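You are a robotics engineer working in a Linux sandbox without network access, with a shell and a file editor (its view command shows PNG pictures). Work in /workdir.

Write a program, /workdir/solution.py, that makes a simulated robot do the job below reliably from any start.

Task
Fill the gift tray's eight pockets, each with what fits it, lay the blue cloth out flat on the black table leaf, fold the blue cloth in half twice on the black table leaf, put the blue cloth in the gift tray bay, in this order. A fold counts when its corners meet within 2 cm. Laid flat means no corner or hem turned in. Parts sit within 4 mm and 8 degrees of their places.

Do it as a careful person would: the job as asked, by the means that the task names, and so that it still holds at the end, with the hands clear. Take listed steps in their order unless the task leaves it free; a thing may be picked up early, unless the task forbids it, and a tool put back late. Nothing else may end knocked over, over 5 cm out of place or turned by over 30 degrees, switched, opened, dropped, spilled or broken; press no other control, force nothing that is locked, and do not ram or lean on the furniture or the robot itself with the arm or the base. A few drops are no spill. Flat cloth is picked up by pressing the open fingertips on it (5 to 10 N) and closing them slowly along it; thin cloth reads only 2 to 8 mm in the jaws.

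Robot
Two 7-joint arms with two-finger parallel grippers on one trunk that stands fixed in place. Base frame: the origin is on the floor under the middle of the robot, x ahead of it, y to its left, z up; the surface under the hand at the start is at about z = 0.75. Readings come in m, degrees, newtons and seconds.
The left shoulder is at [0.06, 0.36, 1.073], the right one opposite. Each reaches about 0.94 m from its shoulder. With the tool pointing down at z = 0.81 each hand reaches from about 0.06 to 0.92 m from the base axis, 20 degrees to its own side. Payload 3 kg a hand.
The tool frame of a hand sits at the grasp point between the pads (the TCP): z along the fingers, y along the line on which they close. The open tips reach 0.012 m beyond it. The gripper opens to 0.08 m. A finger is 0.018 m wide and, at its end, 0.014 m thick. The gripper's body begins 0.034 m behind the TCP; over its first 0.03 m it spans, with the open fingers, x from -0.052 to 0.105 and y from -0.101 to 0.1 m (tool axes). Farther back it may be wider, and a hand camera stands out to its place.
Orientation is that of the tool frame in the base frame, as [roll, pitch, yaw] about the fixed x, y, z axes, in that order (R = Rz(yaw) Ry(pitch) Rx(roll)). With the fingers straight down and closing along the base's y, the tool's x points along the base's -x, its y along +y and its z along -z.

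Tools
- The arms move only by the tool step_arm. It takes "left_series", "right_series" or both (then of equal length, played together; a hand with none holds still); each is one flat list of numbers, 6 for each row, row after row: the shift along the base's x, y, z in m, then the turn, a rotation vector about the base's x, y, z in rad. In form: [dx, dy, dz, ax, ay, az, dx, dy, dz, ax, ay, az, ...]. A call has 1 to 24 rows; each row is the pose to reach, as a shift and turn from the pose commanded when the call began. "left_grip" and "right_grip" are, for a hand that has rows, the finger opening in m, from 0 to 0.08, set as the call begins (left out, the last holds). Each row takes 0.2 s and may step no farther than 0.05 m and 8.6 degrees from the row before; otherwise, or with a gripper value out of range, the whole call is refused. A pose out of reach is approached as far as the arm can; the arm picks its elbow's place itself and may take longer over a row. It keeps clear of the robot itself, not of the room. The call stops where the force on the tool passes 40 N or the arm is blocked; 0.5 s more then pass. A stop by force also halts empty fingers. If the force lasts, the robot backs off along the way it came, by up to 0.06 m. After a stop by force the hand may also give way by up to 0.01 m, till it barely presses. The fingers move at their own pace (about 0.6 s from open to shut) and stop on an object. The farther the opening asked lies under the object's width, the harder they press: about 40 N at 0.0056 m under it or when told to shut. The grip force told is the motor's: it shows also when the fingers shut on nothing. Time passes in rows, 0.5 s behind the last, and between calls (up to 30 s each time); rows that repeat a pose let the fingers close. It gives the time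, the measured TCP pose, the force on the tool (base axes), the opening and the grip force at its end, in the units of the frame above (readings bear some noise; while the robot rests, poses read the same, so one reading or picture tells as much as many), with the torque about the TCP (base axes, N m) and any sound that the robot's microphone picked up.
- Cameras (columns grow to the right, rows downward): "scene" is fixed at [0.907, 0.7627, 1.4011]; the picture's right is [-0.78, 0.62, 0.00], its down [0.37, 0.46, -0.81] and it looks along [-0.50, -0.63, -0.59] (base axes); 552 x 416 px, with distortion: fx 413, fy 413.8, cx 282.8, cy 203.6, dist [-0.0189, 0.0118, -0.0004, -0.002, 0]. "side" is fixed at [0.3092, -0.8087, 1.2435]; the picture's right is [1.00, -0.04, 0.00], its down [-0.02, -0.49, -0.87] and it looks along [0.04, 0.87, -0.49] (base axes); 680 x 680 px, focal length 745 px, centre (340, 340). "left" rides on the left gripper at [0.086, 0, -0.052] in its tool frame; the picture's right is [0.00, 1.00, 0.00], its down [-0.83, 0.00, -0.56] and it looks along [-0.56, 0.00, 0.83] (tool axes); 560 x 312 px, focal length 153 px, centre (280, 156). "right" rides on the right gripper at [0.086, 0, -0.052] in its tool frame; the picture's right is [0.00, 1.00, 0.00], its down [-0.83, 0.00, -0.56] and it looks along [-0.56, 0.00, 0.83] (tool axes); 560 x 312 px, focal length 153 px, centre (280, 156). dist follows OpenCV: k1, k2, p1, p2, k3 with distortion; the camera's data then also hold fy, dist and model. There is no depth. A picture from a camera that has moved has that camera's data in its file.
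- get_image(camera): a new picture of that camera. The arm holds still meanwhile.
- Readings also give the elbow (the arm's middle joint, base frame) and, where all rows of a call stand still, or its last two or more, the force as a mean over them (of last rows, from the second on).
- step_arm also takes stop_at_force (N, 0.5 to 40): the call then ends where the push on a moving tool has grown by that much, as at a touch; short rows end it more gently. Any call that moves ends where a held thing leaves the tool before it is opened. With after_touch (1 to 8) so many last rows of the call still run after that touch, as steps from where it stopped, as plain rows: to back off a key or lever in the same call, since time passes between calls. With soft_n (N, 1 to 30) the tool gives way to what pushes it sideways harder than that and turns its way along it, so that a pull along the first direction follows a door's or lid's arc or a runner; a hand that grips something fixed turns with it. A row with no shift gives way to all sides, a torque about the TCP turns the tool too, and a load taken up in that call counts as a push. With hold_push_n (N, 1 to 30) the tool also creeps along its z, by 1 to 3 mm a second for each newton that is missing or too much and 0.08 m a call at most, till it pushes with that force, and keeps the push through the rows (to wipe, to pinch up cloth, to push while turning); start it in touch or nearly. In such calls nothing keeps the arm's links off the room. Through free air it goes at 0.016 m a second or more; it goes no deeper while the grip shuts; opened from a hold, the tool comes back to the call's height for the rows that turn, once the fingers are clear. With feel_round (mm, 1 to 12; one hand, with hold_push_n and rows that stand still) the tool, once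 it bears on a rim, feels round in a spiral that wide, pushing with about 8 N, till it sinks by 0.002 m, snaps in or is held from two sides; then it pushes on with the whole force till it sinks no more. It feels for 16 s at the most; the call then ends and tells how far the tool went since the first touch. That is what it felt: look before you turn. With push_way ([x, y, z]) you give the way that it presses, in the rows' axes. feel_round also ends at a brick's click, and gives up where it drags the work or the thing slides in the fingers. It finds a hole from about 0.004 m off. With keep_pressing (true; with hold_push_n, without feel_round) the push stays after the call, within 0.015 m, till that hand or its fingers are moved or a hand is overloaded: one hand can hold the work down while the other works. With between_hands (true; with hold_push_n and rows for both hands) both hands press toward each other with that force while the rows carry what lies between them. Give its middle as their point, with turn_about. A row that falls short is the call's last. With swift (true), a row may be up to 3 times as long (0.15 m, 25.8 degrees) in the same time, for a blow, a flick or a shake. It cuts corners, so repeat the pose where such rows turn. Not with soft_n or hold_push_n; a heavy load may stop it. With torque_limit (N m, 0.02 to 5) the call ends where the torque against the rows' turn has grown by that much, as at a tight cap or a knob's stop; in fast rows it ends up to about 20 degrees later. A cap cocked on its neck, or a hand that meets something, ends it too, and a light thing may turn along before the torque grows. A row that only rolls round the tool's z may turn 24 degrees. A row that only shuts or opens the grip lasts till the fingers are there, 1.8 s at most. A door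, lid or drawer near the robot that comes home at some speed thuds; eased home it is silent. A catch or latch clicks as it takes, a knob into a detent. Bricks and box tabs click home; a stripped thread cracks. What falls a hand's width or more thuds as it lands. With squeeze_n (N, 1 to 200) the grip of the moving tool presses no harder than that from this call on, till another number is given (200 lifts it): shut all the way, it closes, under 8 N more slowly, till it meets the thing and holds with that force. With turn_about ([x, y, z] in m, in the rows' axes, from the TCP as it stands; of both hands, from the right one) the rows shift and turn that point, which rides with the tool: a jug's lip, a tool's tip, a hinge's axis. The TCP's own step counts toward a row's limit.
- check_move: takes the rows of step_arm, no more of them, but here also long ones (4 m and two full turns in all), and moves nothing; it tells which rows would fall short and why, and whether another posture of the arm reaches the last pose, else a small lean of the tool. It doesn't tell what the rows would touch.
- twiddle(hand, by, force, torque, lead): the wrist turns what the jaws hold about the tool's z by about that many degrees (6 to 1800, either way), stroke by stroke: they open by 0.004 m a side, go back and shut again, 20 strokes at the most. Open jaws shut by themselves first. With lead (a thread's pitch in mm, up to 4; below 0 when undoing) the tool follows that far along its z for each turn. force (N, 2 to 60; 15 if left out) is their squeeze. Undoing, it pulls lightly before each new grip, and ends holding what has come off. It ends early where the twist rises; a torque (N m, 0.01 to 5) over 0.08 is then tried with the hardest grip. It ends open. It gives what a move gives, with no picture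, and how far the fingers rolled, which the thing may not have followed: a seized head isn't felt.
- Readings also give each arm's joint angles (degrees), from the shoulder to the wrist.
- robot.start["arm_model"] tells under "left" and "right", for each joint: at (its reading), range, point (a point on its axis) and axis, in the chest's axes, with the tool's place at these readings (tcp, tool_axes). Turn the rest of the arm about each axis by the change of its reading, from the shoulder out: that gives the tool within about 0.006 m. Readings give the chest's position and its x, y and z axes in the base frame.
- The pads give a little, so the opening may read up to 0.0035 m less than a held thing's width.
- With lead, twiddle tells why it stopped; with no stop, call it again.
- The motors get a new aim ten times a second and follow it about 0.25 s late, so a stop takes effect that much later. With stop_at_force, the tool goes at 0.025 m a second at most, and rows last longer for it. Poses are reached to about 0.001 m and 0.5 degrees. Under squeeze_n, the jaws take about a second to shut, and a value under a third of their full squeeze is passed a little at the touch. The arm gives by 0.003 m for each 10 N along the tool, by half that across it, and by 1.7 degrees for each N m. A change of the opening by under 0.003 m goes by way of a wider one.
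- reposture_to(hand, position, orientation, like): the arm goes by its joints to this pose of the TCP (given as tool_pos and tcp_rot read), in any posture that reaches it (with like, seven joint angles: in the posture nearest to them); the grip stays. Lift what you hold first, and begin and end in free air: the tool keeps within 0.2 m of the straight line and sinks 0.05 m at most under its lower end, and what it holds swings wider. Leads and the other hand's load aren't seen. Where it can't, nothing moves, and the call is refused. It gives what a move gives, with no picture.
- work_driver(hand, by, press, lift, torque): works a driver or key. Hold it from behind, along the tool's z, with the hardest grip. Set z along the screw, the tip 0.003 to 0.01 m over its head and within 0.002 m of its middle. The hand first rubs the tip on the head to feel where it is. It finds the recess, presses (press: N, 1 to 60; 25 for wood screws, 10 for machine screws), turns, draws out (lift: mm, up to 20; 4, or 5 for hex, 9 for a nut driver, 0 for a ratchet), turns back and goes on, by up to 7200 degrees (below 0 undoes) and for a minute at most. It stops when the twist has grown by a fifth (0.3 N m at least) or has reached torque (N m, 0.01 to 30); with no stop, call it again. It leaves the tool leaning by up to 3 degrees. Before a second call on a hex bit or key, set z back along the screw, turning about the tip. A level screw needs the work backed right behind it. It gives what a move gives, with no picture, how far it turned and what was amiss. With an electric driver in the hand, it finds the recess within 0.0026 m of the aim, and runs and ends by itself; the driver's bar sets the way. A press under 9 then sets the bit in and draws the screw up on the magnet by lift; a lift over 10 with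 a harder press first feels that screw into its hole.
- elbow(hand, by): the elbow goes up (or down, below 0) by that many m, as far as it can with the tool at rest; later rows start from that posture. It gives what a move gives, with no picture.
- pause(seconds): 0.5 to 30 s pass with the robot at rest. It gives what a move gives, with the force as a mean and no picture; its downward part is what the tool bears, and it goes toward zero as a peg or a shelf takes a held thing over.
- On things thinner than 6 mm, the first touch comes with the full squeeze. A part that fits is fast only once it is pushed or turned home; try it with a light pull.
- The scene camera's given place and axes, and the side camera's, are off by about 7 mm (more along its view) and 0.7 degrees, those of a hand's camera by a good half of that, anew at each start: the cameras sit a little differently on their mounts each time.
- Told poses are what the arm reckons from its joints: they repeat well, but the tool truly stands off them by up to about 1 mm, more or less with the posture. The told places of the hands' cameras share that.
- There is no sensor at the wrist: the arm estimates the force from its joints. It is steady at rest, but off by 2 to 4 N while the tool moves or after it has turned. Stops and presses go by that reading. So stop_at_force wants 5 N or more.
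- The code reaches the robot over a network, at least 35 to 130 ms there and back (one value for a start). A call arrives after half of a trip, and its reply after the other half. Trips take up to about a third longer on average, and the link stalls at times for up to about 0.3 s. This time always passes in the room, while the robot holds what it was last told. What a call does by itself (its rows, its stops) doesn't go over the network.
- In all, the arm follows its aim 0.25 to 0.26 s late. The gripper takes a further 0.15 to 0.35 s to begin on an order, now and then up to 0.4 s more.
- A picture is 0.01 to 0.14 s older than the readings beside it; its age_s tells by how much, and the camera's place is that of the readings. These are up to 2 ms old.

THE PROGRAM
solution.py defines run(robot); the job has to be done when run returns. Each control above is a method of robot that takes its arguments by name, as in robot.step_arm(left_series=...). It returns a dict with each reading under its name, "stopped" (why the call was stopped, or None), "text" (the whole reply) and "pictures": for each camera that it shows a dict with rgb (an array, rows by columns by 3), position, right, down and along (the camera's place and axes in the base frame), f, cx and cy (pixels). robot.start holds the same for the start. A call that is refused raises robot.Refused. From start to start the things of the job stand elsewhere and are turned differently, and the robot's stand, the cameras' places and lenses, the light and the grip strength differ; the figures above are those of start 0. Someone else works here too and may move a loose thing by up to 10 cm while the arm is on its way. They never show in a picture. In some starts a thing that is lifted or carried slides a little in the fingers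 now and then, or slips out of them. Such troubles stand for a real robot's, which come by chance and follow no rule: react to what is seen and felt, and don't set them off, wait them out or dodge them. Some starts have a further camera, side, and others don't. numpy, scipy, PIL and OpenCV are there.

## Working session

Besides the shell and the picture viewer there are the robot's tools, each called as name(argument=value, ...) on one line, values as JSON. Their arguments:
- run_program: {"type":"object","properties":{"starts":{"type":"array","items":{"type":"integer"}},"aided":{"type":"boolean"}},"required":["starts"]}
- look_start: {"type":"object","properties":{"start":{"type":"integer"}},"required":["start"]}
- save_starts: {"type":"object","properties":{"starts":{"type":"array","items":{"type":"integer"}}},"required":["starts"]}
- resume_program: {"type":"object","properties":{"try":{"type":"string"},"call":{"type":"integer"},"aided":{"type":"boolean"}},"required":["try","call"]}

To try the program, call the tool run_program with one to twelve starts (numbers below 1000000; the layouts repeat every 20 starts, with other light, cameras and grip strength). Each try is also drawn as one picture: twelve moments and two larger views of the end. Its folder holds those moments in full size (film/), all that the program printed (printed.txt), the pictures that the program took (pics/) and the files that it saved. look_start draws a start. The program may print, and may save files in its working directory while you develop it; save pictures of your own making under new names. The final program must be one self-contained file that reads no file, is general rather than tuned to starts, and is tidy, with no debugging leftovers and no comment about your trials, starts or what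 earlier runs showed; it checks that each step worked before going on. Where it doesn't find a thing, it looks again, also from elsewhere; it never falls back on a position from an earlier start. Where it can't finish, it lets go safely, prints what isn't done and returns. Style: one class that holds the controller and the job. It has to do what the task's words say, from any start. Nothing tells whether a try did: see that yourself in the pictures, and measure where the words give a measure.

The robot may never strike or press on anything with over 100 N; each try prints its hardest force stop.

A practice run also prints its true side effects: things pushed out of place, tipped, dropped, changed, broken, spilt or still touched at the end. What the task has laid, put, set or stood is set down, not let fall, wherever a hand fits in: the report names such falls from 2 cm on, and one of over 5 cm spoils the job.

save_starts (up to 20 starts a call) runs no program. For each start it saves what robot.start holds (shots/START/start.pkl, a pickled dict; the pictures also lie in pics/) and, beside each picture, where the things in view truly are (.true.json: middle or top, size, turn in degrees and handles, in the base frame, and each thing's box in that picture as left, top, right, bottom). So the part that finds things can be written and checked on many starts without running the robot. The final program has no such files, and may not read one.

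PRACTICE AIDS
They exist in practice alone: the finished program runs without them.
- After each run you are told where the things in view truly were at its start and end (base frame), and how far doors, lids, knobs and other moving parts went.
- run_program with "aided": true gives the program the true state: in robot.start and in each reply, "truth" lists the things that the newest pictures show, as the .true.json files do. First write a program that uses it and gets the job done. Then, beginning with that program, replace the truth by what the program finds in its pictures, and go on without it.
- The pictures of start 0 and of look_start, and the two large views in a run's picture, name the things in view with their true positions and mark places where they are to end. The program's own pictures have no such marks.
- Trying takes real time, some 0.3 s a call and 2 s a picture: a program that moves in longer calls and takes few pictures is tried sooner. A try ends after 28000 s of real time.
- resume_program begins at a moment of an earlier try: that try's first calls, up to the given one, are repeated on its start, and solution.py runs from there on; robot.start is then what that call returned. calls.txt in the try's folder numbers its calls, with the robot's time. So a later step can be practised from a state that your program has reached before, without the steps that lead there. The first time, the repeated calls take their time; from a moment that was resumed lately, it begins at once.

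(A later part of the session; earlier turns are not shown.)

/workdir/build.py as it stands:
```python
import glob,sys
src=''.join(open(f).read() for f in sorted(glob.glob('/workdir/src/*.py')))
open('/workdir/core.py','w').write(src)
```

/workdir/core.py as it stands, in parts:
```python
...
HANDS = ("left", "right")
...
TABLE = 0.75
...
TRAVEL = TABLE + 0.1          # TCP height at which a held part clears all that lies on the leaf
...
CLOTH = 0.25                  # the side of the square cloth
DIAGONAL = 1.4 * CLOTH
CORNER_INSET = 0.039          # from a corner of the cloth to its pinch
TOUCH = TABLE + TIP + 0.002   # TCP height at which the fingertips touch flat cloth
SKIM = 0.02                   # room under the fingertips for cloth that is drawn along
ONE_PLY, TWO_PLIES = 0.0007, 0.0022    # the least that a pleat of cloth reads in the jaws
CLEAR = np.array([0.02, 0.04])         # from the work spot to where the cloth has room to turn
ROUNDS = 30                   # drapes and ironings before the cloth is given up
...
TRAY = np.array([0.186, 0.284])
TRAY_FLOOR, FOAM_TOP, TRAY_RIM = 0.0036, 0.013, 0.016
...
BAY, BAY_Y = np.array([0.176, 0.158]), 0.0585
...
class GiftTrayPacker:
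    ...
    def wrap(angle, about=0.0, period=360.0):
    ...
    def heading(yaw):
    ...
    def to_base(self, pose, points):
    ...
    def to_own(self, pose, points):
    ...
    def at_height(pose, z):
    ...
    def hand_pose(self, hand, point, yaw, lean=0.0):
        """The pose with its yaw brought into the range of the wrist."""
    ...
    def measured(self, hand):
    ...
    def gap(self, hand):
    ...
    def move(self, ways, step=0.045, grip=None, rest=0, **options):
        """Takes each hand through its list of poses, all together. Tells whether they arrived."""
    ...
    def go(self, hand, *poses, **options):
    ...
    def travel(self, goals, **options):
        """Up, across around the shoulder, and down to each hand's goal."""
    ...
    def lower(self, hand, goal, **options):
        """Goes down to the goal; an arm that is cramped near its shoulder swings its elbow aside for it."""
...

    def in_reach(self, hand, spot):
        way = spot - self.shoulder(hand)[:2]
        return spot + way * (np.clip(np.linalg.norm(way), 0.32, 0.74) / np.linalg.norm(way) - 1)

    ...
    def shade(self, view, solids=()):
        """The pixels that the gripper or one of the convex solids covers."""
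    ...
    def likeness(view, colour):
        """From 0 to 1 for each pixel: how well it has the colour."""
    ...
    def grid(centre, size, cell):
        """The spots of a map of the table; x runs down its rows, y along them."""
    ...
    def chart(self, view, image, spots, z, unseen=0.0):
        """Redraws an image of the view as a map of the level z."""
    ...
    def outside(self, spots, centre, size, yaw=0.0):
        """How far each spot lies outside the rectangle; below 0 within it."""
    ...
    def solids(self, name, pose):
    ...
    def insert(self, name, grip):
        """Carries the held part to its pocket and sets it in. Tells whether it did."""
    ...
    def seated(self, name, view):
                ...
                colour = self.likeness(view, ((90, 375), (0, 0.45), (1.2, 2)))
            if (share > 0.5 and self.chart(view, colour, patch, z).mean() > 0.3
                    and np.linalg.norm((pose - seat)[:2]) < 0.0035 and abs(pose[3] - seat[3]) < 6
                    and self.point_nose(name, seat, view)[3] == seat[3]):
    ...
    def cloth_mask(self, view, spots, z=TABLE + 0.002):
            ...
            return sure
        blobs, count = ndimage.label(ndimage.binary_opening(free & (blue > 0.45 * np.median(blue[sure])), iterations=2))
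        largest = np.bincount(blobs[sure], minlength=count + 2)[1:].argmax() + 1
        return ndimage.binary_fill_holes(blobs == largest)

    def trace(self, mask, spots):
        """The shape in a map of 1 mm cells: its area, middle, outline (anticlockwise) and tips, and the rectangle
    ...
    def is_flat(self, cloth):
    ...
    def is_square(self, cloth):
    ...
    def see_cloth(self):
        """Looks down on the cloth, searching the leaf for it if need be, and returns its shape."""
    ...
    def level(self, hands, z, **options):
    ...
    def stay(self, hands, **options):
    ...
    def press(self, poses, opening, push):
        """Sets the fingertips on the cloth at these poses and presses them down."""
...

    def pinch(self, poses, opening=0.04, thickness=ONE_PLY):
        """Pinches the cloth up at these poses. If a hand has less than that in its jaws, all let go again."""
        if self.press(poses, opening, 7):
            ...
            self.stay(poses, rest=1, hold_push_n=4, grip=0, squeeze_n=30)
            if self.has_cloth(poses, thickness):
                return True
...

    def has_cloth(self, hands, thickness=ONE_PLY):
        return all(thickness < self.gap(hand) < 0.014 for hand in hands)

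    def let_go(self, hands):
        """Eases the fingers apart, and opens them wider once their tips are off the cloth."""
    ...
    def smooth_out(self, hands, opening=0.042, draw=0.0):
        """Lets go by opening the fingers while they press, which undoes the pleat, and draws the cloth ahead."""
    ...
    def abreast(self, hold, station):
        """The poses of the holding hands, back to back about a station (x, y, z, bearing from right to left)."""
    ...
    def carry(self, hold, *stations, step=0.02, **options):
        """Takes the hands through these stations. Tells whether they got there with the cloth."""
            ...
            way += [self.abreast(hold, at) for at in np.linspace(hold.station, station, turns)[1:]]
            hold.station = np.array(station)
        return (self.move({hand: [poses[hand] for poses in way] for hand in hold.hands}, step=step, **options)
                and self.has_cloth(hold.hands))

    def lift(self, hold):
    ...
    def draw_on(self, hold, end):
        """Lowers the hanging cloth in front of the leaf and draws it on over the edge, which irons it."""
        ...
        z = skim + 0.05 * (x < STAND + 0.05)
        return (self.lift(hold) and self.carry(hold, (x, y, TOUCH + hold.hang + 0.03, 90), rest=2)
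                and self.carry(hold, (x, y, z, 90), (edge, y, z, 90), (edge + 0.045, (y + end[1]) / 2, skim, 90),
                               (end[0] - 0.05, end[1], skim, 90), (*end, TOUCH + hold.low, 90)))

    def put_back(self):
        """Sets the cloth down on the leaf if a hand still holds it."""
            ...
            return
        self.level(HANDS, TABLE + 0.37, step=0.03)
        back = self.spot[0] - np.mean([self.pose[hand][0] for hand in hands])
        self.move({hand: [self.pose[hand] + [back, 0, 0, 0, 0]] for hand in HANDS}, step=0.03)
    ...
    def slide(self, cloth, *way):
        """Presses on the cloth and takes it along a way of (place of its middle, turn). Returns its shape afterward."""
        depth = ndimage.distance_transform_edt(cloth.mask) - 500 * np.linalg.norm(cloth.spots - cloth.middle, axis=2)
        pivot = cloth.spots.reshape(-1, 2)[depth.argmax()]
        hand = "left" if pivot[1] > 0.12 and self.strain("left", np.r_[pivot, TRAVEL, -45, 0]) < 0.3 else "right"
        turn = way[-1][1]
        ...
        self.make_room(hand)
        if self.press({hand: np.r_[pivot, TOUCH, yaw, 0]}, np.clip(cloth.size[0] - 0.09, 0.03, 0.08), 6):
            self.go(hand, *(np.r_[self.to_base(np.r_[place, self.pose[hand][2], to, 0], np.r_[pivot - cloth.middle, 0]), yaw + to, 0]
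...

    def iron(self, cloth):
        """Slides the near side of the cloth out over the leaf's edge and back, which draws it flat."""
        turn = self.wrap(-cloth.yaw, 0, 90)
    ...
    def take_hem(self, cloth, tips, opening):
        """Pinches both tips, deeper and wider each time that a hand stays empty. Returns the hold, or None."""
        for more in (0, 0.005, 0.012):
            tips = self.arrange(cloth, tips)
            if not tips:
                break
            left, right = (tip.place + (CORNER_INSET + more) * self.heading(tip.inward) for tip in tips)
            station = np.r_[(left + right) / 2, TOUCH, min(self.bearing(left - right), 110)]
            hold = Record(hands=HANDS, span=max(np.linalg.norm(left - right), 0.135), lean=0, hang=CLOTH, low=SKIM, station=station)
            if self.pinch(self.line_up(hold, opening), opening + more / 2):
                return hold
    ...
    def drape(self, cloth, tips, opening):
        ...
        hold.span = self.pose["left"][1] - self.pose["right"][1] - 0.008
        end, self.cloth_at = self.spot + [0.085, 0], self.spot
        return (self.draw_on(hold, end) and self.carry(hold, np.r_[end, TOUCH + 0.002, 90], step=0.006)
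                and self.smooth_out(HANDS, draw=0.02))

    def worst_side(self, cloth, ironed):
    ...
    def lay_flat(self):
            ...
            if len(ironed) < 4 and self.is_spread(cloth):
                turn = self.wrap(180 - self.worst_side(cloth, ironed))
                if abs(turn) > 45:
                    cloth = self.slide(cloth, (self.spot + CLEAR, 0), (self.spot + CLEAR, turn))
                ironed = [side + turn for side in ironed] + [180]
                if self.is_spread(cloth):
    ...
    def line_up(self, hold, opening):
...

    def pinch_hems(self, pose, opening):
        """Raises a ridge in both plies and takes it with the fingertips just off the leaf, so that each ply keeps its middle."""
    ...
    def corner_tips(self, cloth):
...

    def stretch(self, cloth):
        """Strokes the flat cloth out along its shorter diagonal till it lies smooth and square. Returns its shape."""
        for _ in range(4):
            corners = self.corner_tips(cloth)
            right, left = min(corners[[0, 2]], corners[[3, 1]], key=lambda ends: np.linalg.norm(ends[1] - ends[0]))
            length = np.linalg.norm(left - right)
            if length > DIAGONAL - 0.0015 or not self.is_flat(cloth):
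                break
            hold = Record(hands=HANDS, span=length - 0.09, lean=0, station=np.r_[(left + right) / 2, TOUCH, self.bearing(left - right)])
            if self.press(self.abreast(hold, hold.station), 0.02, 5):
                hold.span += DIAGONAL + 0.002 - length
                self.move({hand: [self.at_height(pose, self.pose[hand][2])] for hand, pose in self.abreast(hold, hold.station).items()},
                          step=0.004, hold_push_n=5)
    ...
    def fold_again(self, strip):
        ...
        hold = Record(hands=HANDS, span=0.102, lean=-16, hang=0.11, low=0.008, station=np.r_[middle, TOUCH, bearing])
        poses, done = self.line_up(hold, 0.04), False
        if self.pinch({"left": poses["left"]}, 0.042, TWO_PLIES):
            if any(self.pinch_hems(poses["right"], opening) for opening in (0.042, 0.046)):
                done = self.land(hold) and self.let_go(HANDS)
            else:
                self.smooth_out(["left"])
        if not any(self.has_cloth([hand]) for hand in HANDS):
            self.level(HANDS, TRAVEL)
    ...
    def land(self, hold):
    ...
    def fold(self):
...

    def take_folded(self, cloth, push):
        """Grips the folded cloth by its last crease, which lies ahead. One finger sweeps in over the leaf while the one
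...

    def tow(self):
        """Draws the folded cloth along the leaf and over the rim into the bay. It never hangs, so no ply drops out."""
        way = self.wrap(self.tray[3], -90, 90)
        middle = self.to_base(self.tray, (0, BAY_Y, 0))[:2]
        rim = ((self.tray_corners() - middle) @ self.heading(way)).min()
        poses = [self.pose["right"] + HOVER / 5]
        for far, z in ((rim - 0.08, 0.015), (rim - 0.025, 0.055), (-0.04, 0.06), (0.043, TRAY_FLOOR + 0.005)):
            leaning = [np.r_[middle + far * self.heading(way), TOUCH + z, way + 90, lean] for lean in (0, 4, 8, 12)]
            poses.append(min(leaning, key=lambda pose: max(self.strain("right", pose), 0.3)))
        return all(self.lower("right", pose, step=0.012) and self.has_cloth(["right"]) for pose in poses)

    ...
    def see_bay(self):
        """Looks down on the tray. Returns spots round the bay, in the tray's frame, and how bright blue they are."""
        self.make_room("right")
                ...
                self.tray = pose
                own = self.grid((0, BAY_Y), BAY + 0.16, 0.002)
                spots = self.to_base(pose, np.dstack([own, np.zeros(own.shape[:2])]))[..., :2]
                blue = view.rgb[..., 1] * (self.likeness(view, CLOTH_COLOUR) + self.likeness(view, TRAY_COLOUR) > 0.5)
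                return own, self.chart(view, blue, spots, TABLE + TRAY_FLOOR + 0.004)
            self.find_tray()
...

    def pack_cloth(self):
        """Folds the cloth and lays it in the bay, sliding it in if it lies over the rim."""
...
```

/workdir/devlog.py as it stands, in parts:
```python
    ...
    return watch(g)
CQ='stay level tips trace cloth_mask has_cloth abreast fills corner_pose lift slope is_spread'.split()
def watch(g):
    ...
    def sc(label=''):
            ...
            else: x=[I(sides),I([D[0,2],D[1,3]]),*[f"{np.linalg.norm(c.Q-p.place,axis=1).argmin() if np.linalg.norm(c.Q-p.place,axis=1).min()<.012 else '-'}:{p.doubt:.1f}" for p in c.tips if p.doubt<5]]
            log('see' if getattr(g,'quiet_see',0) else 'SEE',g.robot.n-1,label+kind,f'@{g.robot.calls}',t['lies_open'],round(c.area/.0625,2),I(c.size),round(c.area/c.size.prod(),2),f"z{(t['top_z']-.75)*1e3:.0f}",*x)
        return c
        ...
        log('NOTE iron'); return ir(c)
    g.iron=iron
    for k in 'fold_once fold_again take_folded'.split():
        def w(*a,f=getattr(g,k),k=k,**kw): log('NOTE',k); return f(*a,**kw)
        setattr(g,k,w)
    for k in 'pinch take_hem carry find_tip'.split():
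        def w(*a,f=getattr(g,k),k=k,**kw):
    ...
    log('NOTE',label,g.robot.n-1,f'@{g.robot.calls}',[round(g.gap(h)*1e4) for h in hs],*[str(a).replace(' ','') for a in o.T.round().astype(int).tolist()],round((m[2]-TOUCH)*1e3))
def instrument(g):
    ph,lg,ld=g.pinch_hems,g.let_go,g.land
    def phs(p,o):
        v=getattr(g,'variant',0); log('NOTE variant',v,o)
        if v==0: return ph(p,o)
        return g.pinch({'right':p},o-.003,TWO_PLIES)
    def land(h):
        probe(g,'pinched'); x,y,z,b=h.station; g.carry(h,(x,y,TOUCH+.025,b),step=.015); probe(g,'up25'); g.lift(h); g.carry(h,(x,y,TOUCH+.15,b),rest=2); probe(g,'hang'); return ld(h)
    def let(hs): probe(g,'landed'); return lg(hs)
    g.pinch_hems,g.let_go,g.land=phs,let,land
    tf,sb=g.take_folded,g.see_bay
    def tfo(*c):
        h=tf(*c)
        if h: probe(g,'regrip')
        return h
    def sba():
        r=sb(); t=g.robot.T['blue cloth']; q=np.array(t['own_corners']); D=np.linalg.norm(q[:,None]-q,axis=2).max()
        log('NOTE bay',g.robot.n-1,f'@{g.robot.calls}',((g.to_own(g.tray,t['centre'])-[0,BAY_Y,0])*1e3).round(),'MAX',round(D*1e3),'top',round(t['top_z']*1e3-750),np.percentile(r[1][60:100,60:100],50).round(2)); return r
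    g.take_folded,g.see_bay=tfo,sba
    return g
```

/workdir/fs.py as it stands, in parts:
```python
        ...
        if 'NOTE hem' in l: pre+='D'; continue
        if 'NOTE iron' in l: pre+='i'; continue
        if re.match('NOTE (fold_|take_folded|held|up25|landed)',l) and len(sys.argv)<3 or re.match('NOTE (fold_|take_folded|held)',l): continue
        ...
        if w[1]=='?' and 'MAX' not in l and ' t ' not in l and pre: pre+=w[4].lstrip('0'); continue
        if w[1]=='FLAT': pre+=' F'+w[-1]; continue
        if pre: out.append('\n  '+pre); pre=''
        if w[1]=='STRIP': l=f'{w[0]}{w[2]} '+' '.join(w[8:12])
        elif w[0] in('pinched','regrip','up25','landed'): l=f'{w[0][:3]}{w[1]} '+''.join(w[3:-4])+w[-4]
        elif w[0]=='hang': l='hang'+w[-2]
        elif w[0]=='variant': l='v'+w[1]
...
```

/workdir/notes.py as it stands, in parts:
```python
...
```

View /workdir/tmp/a.png

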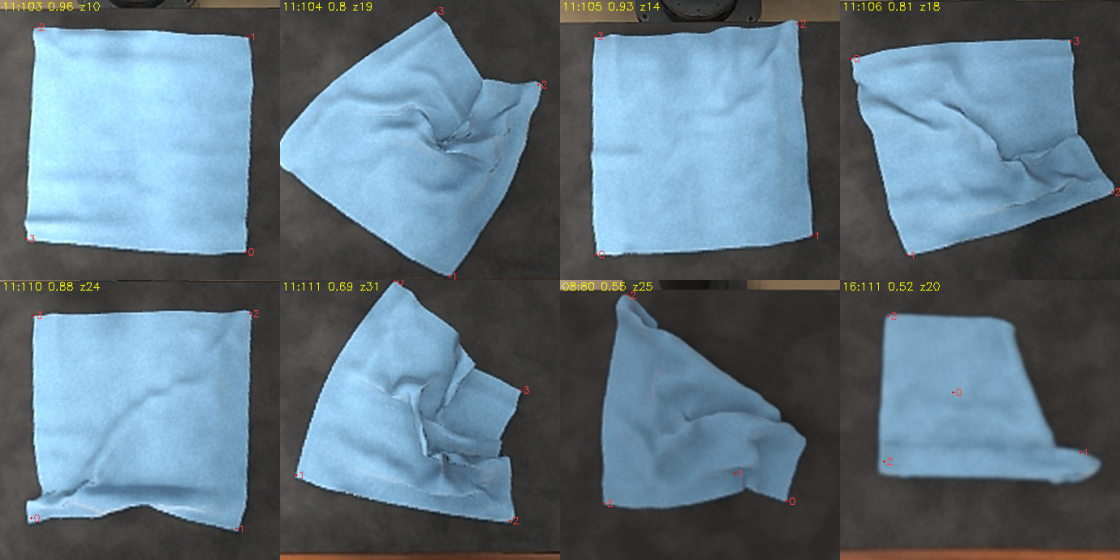

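```bash
cd /workdir; cp -r src tmp/src_093; cat ed.py | head -30; cat > tmp/e1.py <<'E'
import sys; sys.path.insert(0,'/workdir')
from ed import *
rep('''            if (share > 0.5 and self.chart(view, colour, patch, z).mean() > 0.3
''','''            around = ndimage.distance_transform_edt(1 - self.shade(view, self.solids(name, pose)))
            spill = self.likeness(view, part.colour)[(around > 1) & (around < 6)].sum() * (name != "screw vial")
            if (share > 0.6 and self.chart(view, colour, patch, z).mean() > 0.3 and spill < 20
''')
rep('''        return (self.move({hand: [poses[hand] for poses in way] for hand in hold.hands}, step=step, **options)
                and self.has_cloth(hold.hands))
''','''        if self.move({hand: [poses[hand] for poses in way] for hand in hold.hands}, step=step, **options):
            return self.has_cloth(hold.hands)
        hold.station[:3] = np.mean([self.pose[hand][:3] for hand in hold.hands], 0)
        return False
''')
rep('hold.station = np.array(station)','hold.station = np.array(station, float)')
rep('''        return (self.lift(hold) and self.carry(hold, (x, y, TOUCH + hold.hang + 0.03, 90), rest=2)
                and self.carry(hold, (x, y, z, 90), (edge, y, z, 90), (edge + 0.045, (y + end[1]) / 2, skim, 90),
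                               (end[0] - 0.05, end[1], skim, 90), (*end, TOUCH + hold.low, 90)))
''','''        if not (self.lift(hold) and self.carry(hold, (x, y, TOUCH + hold.hang + 0.03, 90), rest=2)):
            return False
        if self.carry(hold, (x, y, z, 90), (edge, y, z, 90), (edge + 0.045, (y + end[1]) / 2, skim, 90), (*end, skim, 90)):
            return True
        for hand in HANDS:
            self.reading = self.robot.elbow(hand=hand, by=0.15)
        return self.has_cloth(HANDS) and self.carry(hold, (edge + 0.1, end[1], skim, 90), (*end, skim, 90))
''')
rep('''        return (self.draw_on(hold, end) and self.carry(hold, np.r_[end, TOUCH + 0.002, 90], step=0.006)
                and self.smooth_out(HANDS, draw=0.02))
''','''        if not self.draw_on(hold, end):
            return False
        self.level(HANDS, TOUCH + 0.002, step=0.006)
        return self.smooth_out(HANDS, draw=0.02)
''')
rep('hang=CLOTH, low=SKIM, station','hang=CLOTH, station')
rep('''        for more in (0, 0.005, 0.012):
''','''        for deeper, wider in ((0, 0), (0.008, 0.008), (0, 0.024)):
''')
rep('(CORNER_INSET + more)','(CORNER_INSET + deeper)')
rep('opening + more / 2','opening + wider')
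rep('''        depth = ndimage.distance_transform_edt(cloth.mask) - 500 * np.linalg.norm(cloth.spots - cloth.middle, axis=2)
        pivot = cloth.spots.reshape(-1, 2)[depth.argmax()]
''','''        depth = 0.001 * ndimage.distance_transform_edt(cloth.mask) - np.linalg.norm(cloth.spots - cloth.middle, axis=2) / 2
        pivot = cloth.spots.reshape(-1, 2)[depth.argmax()]
''')
rep('np.clip(cloth.size[0] - 0.09, 0.03, 0.08)','np.clip(max(cloth.size[0] - 0.09, 2 * depth.max() - 0.06), 0.03, 0.08)')
rep('''    def iron(self, cloth):
''','''    def stroke(self, right, left, *ways):
        """Presses on the flat cloth at two places and takes them through each (middle, turn, more span) together."""
        hold = Record(hands=HANDS, span=np.linalg.norm(left - right), lean=0)
        span, bearing = hold.span, self.bearing(left - right)
        if self.press(self.abreast(hold, np.r_[(left + right) / 2, TOUCH, bearing]), 0.02, 5):
            way = []
            for middle, turn, more in ways:
                hold.span = span + more
                way.append(self.abreast(hold, np.r_[middle, TOUCH, bearing + turn]))
            self.move({hand: [self.at_height(poses[hand], self.pose[hand][2]) for poses in way] for hand in HANDS},
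                      step=0.015 if len(way) > 1 else 0.004, hold_push_n=5)
        self.level(HANDS, TRAVEL, step=0.02)
        self.cloth_at = ways[-1][0]
        return self.see_cloth()

    def quarter_turn(self, cloth, turn):
        """Turns the spread cloth by about 90 degrees either way, with a hand near each end of a diagonal."""
        start = self.wrap(cloth.yaw + 45, 90 - turn / 2, 90)
        reach = 0.11 * self.heading(np.clip(start, 40, 140))
        return self.stroke(cloth.middle - reach, cloth.middle + reach, *((self.spot + CLEAR, to, 0) for to in np.linspace(0, turn, 14)))

    def iron(self, cloth):
''')
rep('''                turn = self.wrap(180 - self.worst_side(cloth, ironed))
                if abs(turn) > 45:
                    cloth = self.slide(cloth, (self.spot + CLEAR, 0), (self.spot + CLEAR, turn))
''','''                turn = self.wrap(180 - self.worst_side(cloth, ironed))
                for _ in range(round(abs(turn) / 90)):
                    cloth = self.quarter_turn(cloth, 90 * np.sign(turn))
''')
method('stretch','''    def stretch(self, cloth):
        """Strokes the flat cloth out along its shorter diagonal till it lies smooth and square. Returns its shape."""
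        for _ in range(4):
            corners = self.corner_tips(cloth)
            right, left = min(corners[[0, 2]], corners[[3, 1]], key=lambda ends: np.linalg.norm(ends[1] - ends[0]))
            length = np.linalg.norm(left - right)
            if length > DIAGONAL - 0.0015 or not self.is_flat(cloth):
                break
            inset = 0.045 * (left - right) / length
            cloth = self.stroke(right + inset, left - inset, ((left + right) / 2, 0, DIAGONAL + 0.002 - length))
        return cloth
''')
method('pinch_hems','''    def raise_ridge(self, hand, pose):
        """Pushes both plies up into a ridge, and lifts the fingertips just off them."""
        if not self.press({hand: pose}, 0.042, 7):
            return False
        self.stay([hand], rest=1, hold_push_n=7, grip=0.024, squeeze_n=200)
        return self.level([hand], TOUCH + 0.004 + 0.0012 * (hand == "left"), step=0.003)

    def nip(self, hands):
        """Shuts the fingers gently, then firmly. Tells whether they hold a clean pleat."""
        for squeeze in (7.5, 30):
            self.stay(hands, grip=0, squeeze_n=squeeze)
        return self.has_cloth(hands)

    def take_middle(self, poses):
        return all(self.raise_ridge(hand, poses[hand]) and self.nip([hand]) for hand in HANDS)
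''')
rep('''        poses, done = self.line_up(hold, 0.04), False
        if self.pinch({"left": poses["left"]}, 0.042, TWO_PLIES):
            if any(self.pinch_hems(poses["right"], opening) for opening in (0.042, 0.046)):
                done = self.land(hold) and self.let_go(HANDS)
            else:
                self.smooth_out(["left"])
''','''        done = self.take_middle(self.line_up(hold, 0.04)) and self.land(hold) and self.let_go(HANDS)
''')
method('take_folded','''    def take_folded(self, cloth, apex):
        """Slides the folded cloth up to the tray and grips the corner where its creases meet, which now points that way.
        The fingertips sweep in from both sides just over the leaf, so that the plies keep their places."""
        middle, way, rim = self.way_in()
        start = middle + (rim - 0.11) * self.heading(way) - 0.06 * self.heading(way + 90)
        start[0] = max(start[0], self.leaf[0] - 0.085)
        apex = self.wrap(cloth.yaw + 45, apex, 90)
        cloth = self.slide(cloth, (cloth.middle, 0), (start, way + 18 - apex))
        corner = self.corners(cloth, way - 27)[1]
        apex = self.bearing(corner - cloth.middle)
        if self.travel({"right": np.r_[corner - APEX_INSET * self.heading(apex), TOUCH + 0.015, apex, 0]}, grip=0.06):
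            self.level(["right"], TOUCH + 0.001, step=0.005, stop_at_force=10)
            self.level(["right"], TOUCH - 0.005, step=0.0005, stop_at_force=5)
            self.level(["right"], self.measured("right")[0][2] + 0.0006)
            if self.nip(["right"]):
                return True
        return not self.let_go(["right"])

    def way_in(self):
        """The bay's middle, the bearing of the way to it from the work spot, and where that way crosses the tray's rim."""
        middle, way = self.to_base(self.tray, (0, BAY_Y, 0))[:2], self.wrap(self.tray[3], -90, 90)
        return middle, way, ((self.tray_corners() - middle) @ self.heading(way)).min()
''')
method('tow','''    def tow(self):
        """Draws the folded cloth by its corner over the rim and into the bay. It never hangs, so no ply drops out."""
        middle, way, rim = self.way_in()
        high, end = 0.035 if rim > -0.12 else 0.05, CLOTH / 4 + 0.002 - APEX_INSET / np.sqrt(2)
        poses = [self.at_height(self.pose["right"], TOUCH + high)]
        for far, aside, z, turn in ((0, -0.025, high, 32), (end - 0.01, end - 0.04, high - 0.015, 45), (end, end, TRAY_FLOOR + 0.004, 45)):
            spot = middle + far * self.heading(way) + aside * self.heading(way + 90)
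            poses.append(np.r_[self.in_reach("right", spot, 0.29), TOUCH + z, way + turn, 0])
        return all(self.lower("right", pose, step=0.012) and self.has_cloth(["right"]) for pose in poses)
''')
rep('def in_reach(self, hand, spot):','def in_reach(self, hand, spot, least=0.32):')
rep('np.linalg.norm(way), 0.32, 0.74','np.linalg.norm(way), least, 0.74')
rep('''        """Looks down on the tray. Returns spots round the bay, in the tray's frame, and how bright blue they are."""''','''        """Looks down on the tray. Returns spots round the bay, and how bright blue they are."""''')
rep('''                own = self.grid((0, BAY_Y), BAY + 0.16, 0.002)
                spots = self.to_base(pose, np.dstack([own, np.zeros(own.shape[:2])]))[..., :2]
''','''                spots = self.grid(self.way_in()[0], (0.36, 0.5), 0.001)
''')
rep('return own, self.chart(view, blue','return spots, self.chart(view, blue')
method('pack_cloth','''    def settle_in_bay(self, bare):
        """Slides the cloth in if it lies over the bay's rim. Tells whether it lies in the bay with its folds intact;
        if it does not, it is taken back to the work spot."""
        for tries_left in (2, 1, 0):
            spots, shades = self.see_bay()
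            middle = self.way_in()[0]
            covered = self.blob(shades > 1.3 * bare, self.outside(spots, self.tray, TRAY, self.tray[3]) < 0)
            if covered.sum() < 4000:
                return False
            cloth = self.trace(covered, spots)
            inside = np.mean(self.outside(spots[covered], middle, BAY, self.tray[3]) < 0.003)
            if inside > 0.99 and self.is_square(cloth):
                return True
            start = self.hand_pose("right", np.r_[self.in_reach("right", cloth.middle, 0.28), TOUCH + 0.012, ], 0)
            if not (tries_left and 0.6 < inside <= 0.99):
                break
            if self.press({"right": start}, 0.04, 5):
                self.go("right", self.pose["right"] + np.r_[middle - cloth.middle, 0, self.wrap(self.tray[3] - cloth.yaw, 0, 90), 0],
                        step=0.005, hold_push_n=5)
            self.level(["right"], TRAVEL)
        any(self.pinch({"right": start}, opening) for opening in (0.04, 0.05, 0.06))
        self.put_back()
        return False

    def pack_cloth(self):
        """Folds the cloth and lays it in the bay, afresh if it comes undone on the way."""
        self.choose_spot()
        spots, shades = self.see_bay()
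        bare, cloth = np.median(shades[self.outside(spots, self.way_in()[0], BAY, self.tray[3]) < -0.01]), None
        for _ in range(6):
            if cloth is None or not self.is_square(cloth):
                cloth, apex = self.fold(), 45
            if self.take_folded(cloth, apex):
                self.tow()
                self.let_go(["right"])
            self.cloth_at, apex = self.pose["right"][:2] + [0, 0.07], self.pose["right"][3]
            if self.settle_in_bay(bare):
                return
            cloth = self.see_cloth()
        raise RuntimeError("the cloth could not be laid in the bay")
''')
rep('TOUCH + 0.012, ], 0)','TOUCH + 0.012], 0)')
rep('''        blobs, count = ndimage.label(ndimage.binary_opening(free & (blue > 0.45 * np.median(blue[sure])), iterations=2))
        largest = np.bincount(blobs[sure], minlength=count + 2)[1:].argmax() + 1
        return ndimage.binary_fill_holes(blobs == largest)
''','''        return self.blob(free & (blue > 0.45 * np.median(blue[sure])), sure)

    @staticmethod
    def blob(mask, zone):
        """The piece of a mask that covers most of the zone, with its holes filled."""
        blobs, count = ndimage.label(ndimage.binary_opening(mask, iterations=2))
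        return ndimage.binary_fill_holes(blobs == np.bincount(blobs[zone], minlength=count + 2)[1:].argmax() + 1)
''')
rep('''ONE_PLY, TWO_PLIES = 0.0007, 0.0022    # the least that a pleat of cloth reads in the jaws
CLEAR = np.array([0.02, 0.04])         # from''','''CLEAR = np.array([0.02, 0.04])    # from''')
rep('''TOUCH = TABLE''','''APEX_INSET = 0.018            # from the closed corner of the folded cloth to its grip
TOUCH = TABLE''')
rep('''def pinch(self, poses, opening=0.04, thickness=ONE_PLY):
        """Pinches the cloth up at these poses. If a hand has less than that in its jaws, all let go again."""''','''def pinch(self, poses, opening):
        """Pinches the cloth up at these poses. If a hand stays empty, all let go again."""''')
rep('self.has_cloth(poses, thickness)','self.has_cloth(poses)')
rep('''def has_cloth(self, hands, thickness=ONE_PLY):
        return all(thickness <''','''def has_cloth(self, hands):
        return all(0.0007 <''')
rep('''        self.level(HANDS, TABLE + 0.37, step=0.03)
''','''        self.cloth_at = self.spot
        self.level(HANDS, TABLE + 0.37, step=0.03)
''')
E
python3 tmp/e1.py && python3 build.py && python3 lint.py | head
```

```text
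import glob
def rep(a,b,n=1):
    hits=[f for f in glob.glob('/workdir/src/*.py') if a in open(f).read()]
    assert len(hits)==1,(a,hits); s=open(hits[0]).read(); assert s.count(a)==n,(a,s.count(a)); open(hits[0],'w').write(s.replace(a,b))
def method(name,text):
    import re
    for f in glob.glob('/workdir/src/*.py'):
        s=open(f).read(); m=re.search(r'^(    @staticmethod\n)?    def '+name+r'\(.*?(?=^    (?:def |@|# -)|^def |\Z)',s,re.S|re.M)
        if m:
            open(f,'w').write(s[:m.start()]+(text.strip('\n')+'\n\n' if text else '')+s[m.end():]); return
    raise KeyError(name)
missing set() unused set()
undefined set() unused globals set() lines 1492 widest 139
```

```bash
cd /workdir; python3 - <<'E'
s=open('devlog.py').read()
s=s[:s.index('def instrument')]+'''def instrument(g):
    import os
    tm,ld,rr,nip=g.take_middle,g.land,g.raise_ridge,g.nip
    def ridge(h,p):
        r=rr(h,p)
        if h=='right': probe(g,'ridge')
        return r
    def take(P):
        v=g.variants[g.count%len(g.variants)]; g.count+=1; log('NOTE variant',v)
        if v=='A': r=tm(P)
        elif v=='B': r=all(ridge(h,P[h]) for h in HANDS) and nip(HANDS)
        elif v=='C': r=g.pinch({'left':P['left']},.038) and ridge('right',P['right']) and nip(['right'])
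        log('NOTE gaps',[round(g.gap(h)*1e4) for h in HANDS])
        for h in HANDS:
            if r and g.gap(h)>.006: g.stay([h],rest=2,grip=0,squeeze_n=200); log('NOTE hard',round(g.gap(h)*1e4))
        return r
    def land(h):
        probe(g,'pinched'); x,y,z,b=h.station; g.carry(h,(x,y,TOUCH+.15,b),step=.015,rest=2); probe(g,'hang'); return ld(h)
    g.take_middle,g.land,g.raise_ridge=take,land,ridge; g.count=os.urandom(1)[0]
    tf,sb,blob=g.take_folded,g.settle_in_bay,g.blob
    def tfo(*c):
        h=tf(*c); log('NOTE apex',round(g.gap('right')*1e4)); return h
    def bl(m,z):
        r=blob(m,z)
        if r.shape==g.grid((0,0),(.36,.5),.001).shape[:2] and r.sum()>4000:
            S=g.grid(g.way_in()[0],(.36,.5),.001); c=g.trace(r,S)
            t=g.robot.T['blue cloth']; q=np.array(t['own_corners']); D=np.linalg.norm(q[:,None]-q,axis=2).max()
            log('NOTE bay',g.robot.n-1,f'@{g.robot.calls}',((g.to_own(g.tray,t['centre'])-[0,BAY_Y,0])*1e3).round()[:2],f'y{g.wrap(c.yaw-g.tray[3],0,90):.0f}',(c.size*1e3).round(),f'a{c.area*1e4:.0f} in{100*np.mean(g.outside(S[r],g.way_in()[0],BAY,g.tray[3])<.003):.0f}','MAX',round(D*1e3),'x')
        return r
    g.take_folded,g.blob=tfo,bl
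    return g
'''
s=s.replace("slope is_spread'","slope is_spread way_in blob'").replace("round(c.area/.0625,2),I(c.size)","round(c.area/.0625,2) if c.area>.02 else f'a{c.area*1e4:.0f}',I(c.size)")
s=s.replace("    g.iron=iron\n","    g.iron=iron\n    qt=g.quarter_turn\n    def q(*a): log('NOTE quarter'); return qt(*a)\n    g.quarter_turn=q\n")
open('devlog.py','w').write(s)
s=open('fs.py').read()
s=s.replace("        if 'NOTE iron'","        if 'NOTE quarter' in l: pre+='q'; continue\n        if 'NOTE no ' in l and pre: pre+='('+l[8]+l.split()[3]+')'; continue\n        if 'NOTE iron'").replace("elif w[0]=='hang'","elif w[0]=='ridge': l='r'+w[1]\n        elif w[0]=='hang'").replace("pre+=' F'+w[-1]; continue","pre=re.sub(r'F\\[.{7}\\]$','F',pre)+'F'+w[-1]; continue").replace("''.join(w[3:-4])+w[-4]","w[-4]").replace("out[1:]","out")
open('fs.py','w').write(s)
E
cat > sol_cyc.py <<'E'
import sys; sys.path.insert(0,'/workdir')
from devlog import *
def run(robot):
    t=time.time(); g=instrument(watch(make(robot,CQ))); g.variants='ABC'
    lf=g.choose_hem
    def ch(*a):
        if time.time()-t>2400: raise RuntimeError('time')
        return lf(*a)
    g.choose_hem=ch
    pc=g.pack_cloth
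    def cycles():
        while True:
            pc()
            if time.time()-t>2150: return
            sq=g.is_square; g.is_square=lambda c:False; g.settle_in_bay(bare[0]); g.is_square=sq; g.cloth_at=g.spot
            g.choose_spot=lambda:None
    sb=g.settle_in_bay; bare=[]
    def s(b): bare.append(b); return sb(bare[0])
    g.pack_cloth,g.settle_in_bay=cycles,s
    try: g.run()
    except Exception: log('NOTE',traceback.format_exc().replace('\n',' ')[-400:]); print('EXC')
    print(len(g.packed),round(time.time()-t),g.robot.calls)
E
cat > tmp/queue.txt <<'E'
093_start114 instrument(g); g.fold=g.see_cloth; g.pack_cloth(); g.is_square=lambda c:False; g.settle_in_bay(1.1); g.see_cloth()
E
```

```text
(no output)
```

resume_program(try="093_start114", call=433, aided=true)

```text
start 114: the program ran to its end; ended at 843 s after 48 calls; force stops 0; side effects: none; picture: runs/097_start114/film.png
truly, at the start (base frame, m): gift tray middle [0.384, -0.36, 0.758], turned -4.0 degrees; cleaner bottle middle [0.338, 0.262, 0.763], turned -93.0 degrees; mini driver middle [0.368, 0.154, 0.758], turned 62.0 degrees; lens brush middle [0.472, 0.468, 0.759], turned -18.0 degrees; gel pot middle [0.299, 0.132, 0.761], turned 2.0 degrees; pad pot middle [0.44, 0.221, 0.76], turned 95.0 degrees; screw vial middle [0.496, 0.124, 0.763], turned -173.0 degrees; hook box middle [0.504, 0.334, 0.759], turned -111.0 degrees; wax cube middle [0.416, 0.318, 0.761], turned 42.0 degrees; blue cloth middle [0.377, -0.046, 0.767], its own corners [[0.319, 0.032, 0.751], [0.358, -0.056, 0.751], [0.447, -0.14, 0.751], [0.41, 0.058, 0.751]], 37% lying open; black table leaf top [0.418, 0.0, 0.75], turned -90.0 degrees; gift tray bay top [0.388, -0.301, 0.753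], turned -4.0 degrees; corner tab middle [0.654, 0.212, 0.805], turned to 0.0 degrees (shut 0.0, open 90.0); box near end wall middle [0.646, 0.166, 0.806], turned to 3.0 degrees (shut 0.0, open 90.0); box near end wall middle [0.645, 0.164, 0.803], turned to 0.0 degrees (shut 0.0, open 90.0); lid ear middle [0.662, 0.256, 0.804], turned to 0.0 degrees (shut 0.0, open 90.0)
truly, at the end (base frame, m): gift tray middle [0.384, -0.359, 0.758], turned -4.0 degrees; cleaner bottle middle [0.343, -0.43, 0.767], turned -4.0 degrees; mini driver middle [0.34, -0.392, 0.762], turned -4.0 degrees; lens brush middle [0.432, -0.398, 0.763], turned -4.0 degrees; gel pot middle [0.44, -0.44, 0.765], turned 70.0 degrees; pad pot middle [0.4, -0.474, 0.764], turned 76.0 degrees; screw vial middle [0.443, -0.483, 0.767], turned 168.0 degrees; hook box middle [0.313, -0.47, 0.763], turned 176.0 degrees; wax cube middle [0.359, -0.472, 0.765], turned 177.0 degrees; blue cloth middle [0.391, -0.008, 0.757], its own corners [[0.377, 0.073, 0.752], [0.313, -0.067, 0.752], [0.327, 0.06, 0.751], [0.452, 0.11, 0.756]], 40% lying open; black table leaf top [0.418, 0.0, 0.75], turned -90.0 degrees; gift tray bay top [0.388, -0.3, 0.753], turned -4.0 degrees; corner tab middle [0.641, 0.119, 0.807], turned to 5.0 degrees (shut 0.0, open 90.0); corner tab middle [0.641, 0.117, 0.804], turned to 0.0 degrees (shut 0.0, open 90.0); box near end wall middle [0.646, 0.166, 0.806], turned to 3.0 degrees (shut 0.0, open 90.0); box near end wall middle [0.645, 0.164, 0.803], turned to 0.0 degrees (shut 0.0, open 90.0)
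truly, parts that move: corner tab turns from 0 (shut) to 90 (open) degrees: 0 at the start, 0 to 90 on the way, 0 at the end; box near end wall turns from 0 (shut) to 90 (open) degrees: 3 at the start, 3 to 3 on the way, 3 at the end; box near end wall turns from 0 (shut) to 90 (open) degrees: 0 at the start, 0 to 0 on the way, 0 at the end; lid ear turns from 0 (shut) to 90 (open) degrees: 0 at the start, 0 to 90 on the way, 90 at the end; corner tab turns from 0 (shut) to 90 (open) degrees: 5 at the start, 5 to 5 on the way, 5 at the end; left temple arm turns from 85 (shut) to 0 (open) degrees: -0 at the start, -0 to -0 on the way, -0 at the end; corner tab turns from 0 (shut) to 90 (open) degrees: 0 at the start, 0 to 0 on the way, 0 at the end; box near end wall turns from 0 (shut) to 90 (open) degrees: 0 at the start, 0 to 90 on the way, 3 at the end
```

```bash
cd /workdir; python3 notes.py 1 400; python3 lg.py 097 16 34 | cut -c1-150 | head -40
```

```text
== 097_start114
  093_start114 instrument(g); g.fold=g.see_cloth; g.pack_cloth(); g.is_square=lambda c:False; g.settle_in_bay(1.1); g.see_cloth()
  1 SQUARE @6 .25 a166 [130,130] .98 z14 s [-5,-3,7,-1] t [-1,1,-4,4] z [3,6,2,3] MAX 12
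  take_folded
  2 SQUARE @14 .27 a165 [129,130] .99 z13 s [2,2,-7,4] t [3,2,-5,-1] z [3,5,1,2] MAX 11
  apex 30
  bay 3 @29 [ . -7.] y-1 [129. 129.] a151 in100 MAX 10 x
  bay 4 @31 [ . -8.] y1 [130. 131.] a154 in100 MAX 10 x
  5 ? @48 .4 .4 [142,268] .66 z28 [154,128,135,84] [52,225] -:.9 3:.0 2:1.1
. 16 781.8 r [.3562,-.1704,.7646] F[-.4,-.4,-1.3] g0.0597 {stop_at_force: 10}
. 17 784.5 r [.3561,-.1704,.762] F[.4,-1.3,.7] g0.0597 {stop_at_force: 5} STOP  10 (right hand):
. 18 785.2 r [.3561,-.1704,.762] F[.3,-1.2,1.1] g0.0597
. 19 790.5 r [.3563,-.1704,.7626] F[.0,-.9,1.0] g0.0035 {squeeze_n: 7.5,right_grip: .0}
. 20 791.7 r [.3563,-.1704,.7626] F[.1,-.7,.9] g0.003 {squeeze_n: 30,right_grip: .0}
nip ((right)) -> True @20
take_folded (cloth,45) -> True @20
NOTE apex 30
tray_corners () -> [[.2817,-.4933],[.2999,-.2099],[.4673,-.5052],[.4855,-.2218]] @20
. 21 793.1 r [.3557,-.1705,.7992] F[1.6,-1.1,.6] g0.003
lower (right,[.3561,-.1704,.799,-75.2315,.0]) -> True @21
. 22 795.9 r [.3627,-.2975,.799] F[.5,-.6,1.4] g0.003
lower (right,[.3624,-.2975,.799,-61.68,.0]) -> True @22
. 23 797.4 r [.396,-.3411,.7843] F[1.6,-.9,2.7] g0.003
lower (right,[.3964,-.3416,.784,-48.68,.0]) -> True @23
. 24 798.8 r [.4355,-.3538,.7713] F[.7,-1.4,2.0] g0.003
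lower (right,[.4357,-.3541,.7716,-48.68,.0]) -> True @24
tow () -> True @24
. 25 800.0 r [.4354,-.3538,.7713] F[1.2,-1.8,1.8] g0.0159 {right_grip: .016}
. 26 801.1 r [.4356,-.3534,.7814] F[1.1,-2.4,1.8] g0.0448 {right_grip: .045}
. 27 802.5 r [.435,-.3538,.8497] F[2.4,-1.8,1.8] g0.0448
let_go ((right)) -> True @27
. 28 805.7 r [.4481,-.3283,.9119] F[5.6,-2.6,1.3] g0.0799 {right_grip: .08}
fit_tray ((v3),[.3836,-.3575,.75,-3.68,.0]) -> ([.3833,-.3569,.75,-3.7056,.0],1) @29
spot_tray (v3,[.3836,-.3575,.75,-3.68,.0]) -> [.3833,-.3569,.75,-3.7056,.0] @29
fit_tray ((v3),[.3833,-.3569,.75,-3.7056,.0]) -> ([.3833,-.3569,.75,-3.6755,.0],1) @29
tray_corners () -> [[.2814,-.4926],[.2997,-.2092],[.467,-.5046],[.4853,-.2212]] @29
see_bay () -> (arr(359,499,2),arr(359,499)) @29
tray_corners () -> [[.2814,-.4926],[.2997,-.2092],[.467,-.5046],[.4853,-.2212]] @29
tray_corners () -> [[.2814,-.4926],[.2997,-.2092],[.467,-.5046],[.4853,-.2212]] @29
tray_corners () -> [[.2814,-.4926],[.2997,-.2092],[.467,-.5046],[.4853,-.2212]] @29
NOTE bay 3 @29 [ . -7.] y-1 [129. 129.] a151 in100 MAX 10 x
is_square (cloth) -> True @29
settle_in_bay (1.355) -> True @29
pack_cloth () -> None @29
. 30 807.4 r [.4481,-.3283,.9119] F[5.8,-2.5,1.4] g0.0799 {right_grip: .08}
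fit_tray ((v4),[.3833,-.3569,.75,-3.7056,.0]) -> ([.3833,-.3568,.75,-3.6744,.0],1) @31
spot_tray (v4,[.3833,-.3569,.75,-3.7056,.0]) -> [.3833,-.3568,.75,-3.6744,.0] @31
fit_tray ((v4),[.3833,-.3568,.75,-3.6744,.0]) -> ([.3833,-.3568,.75,-3.6707,.0],1) @31
tray_corners () -> [[.2814,-.4926],[.2996,-.2091],[.467,-.5045],[.4852,-.2211]] @31
```

```bash
cd /workdir; python3 - <<'E'
from ed import *
rep('CLOTH / 4 + 0.002 - APEX_INSET','CLOTH / 4 - APEX_INSET')
E
python3 build.py; cp sol_cyc.py solution.py
```

```text
(no output)
```

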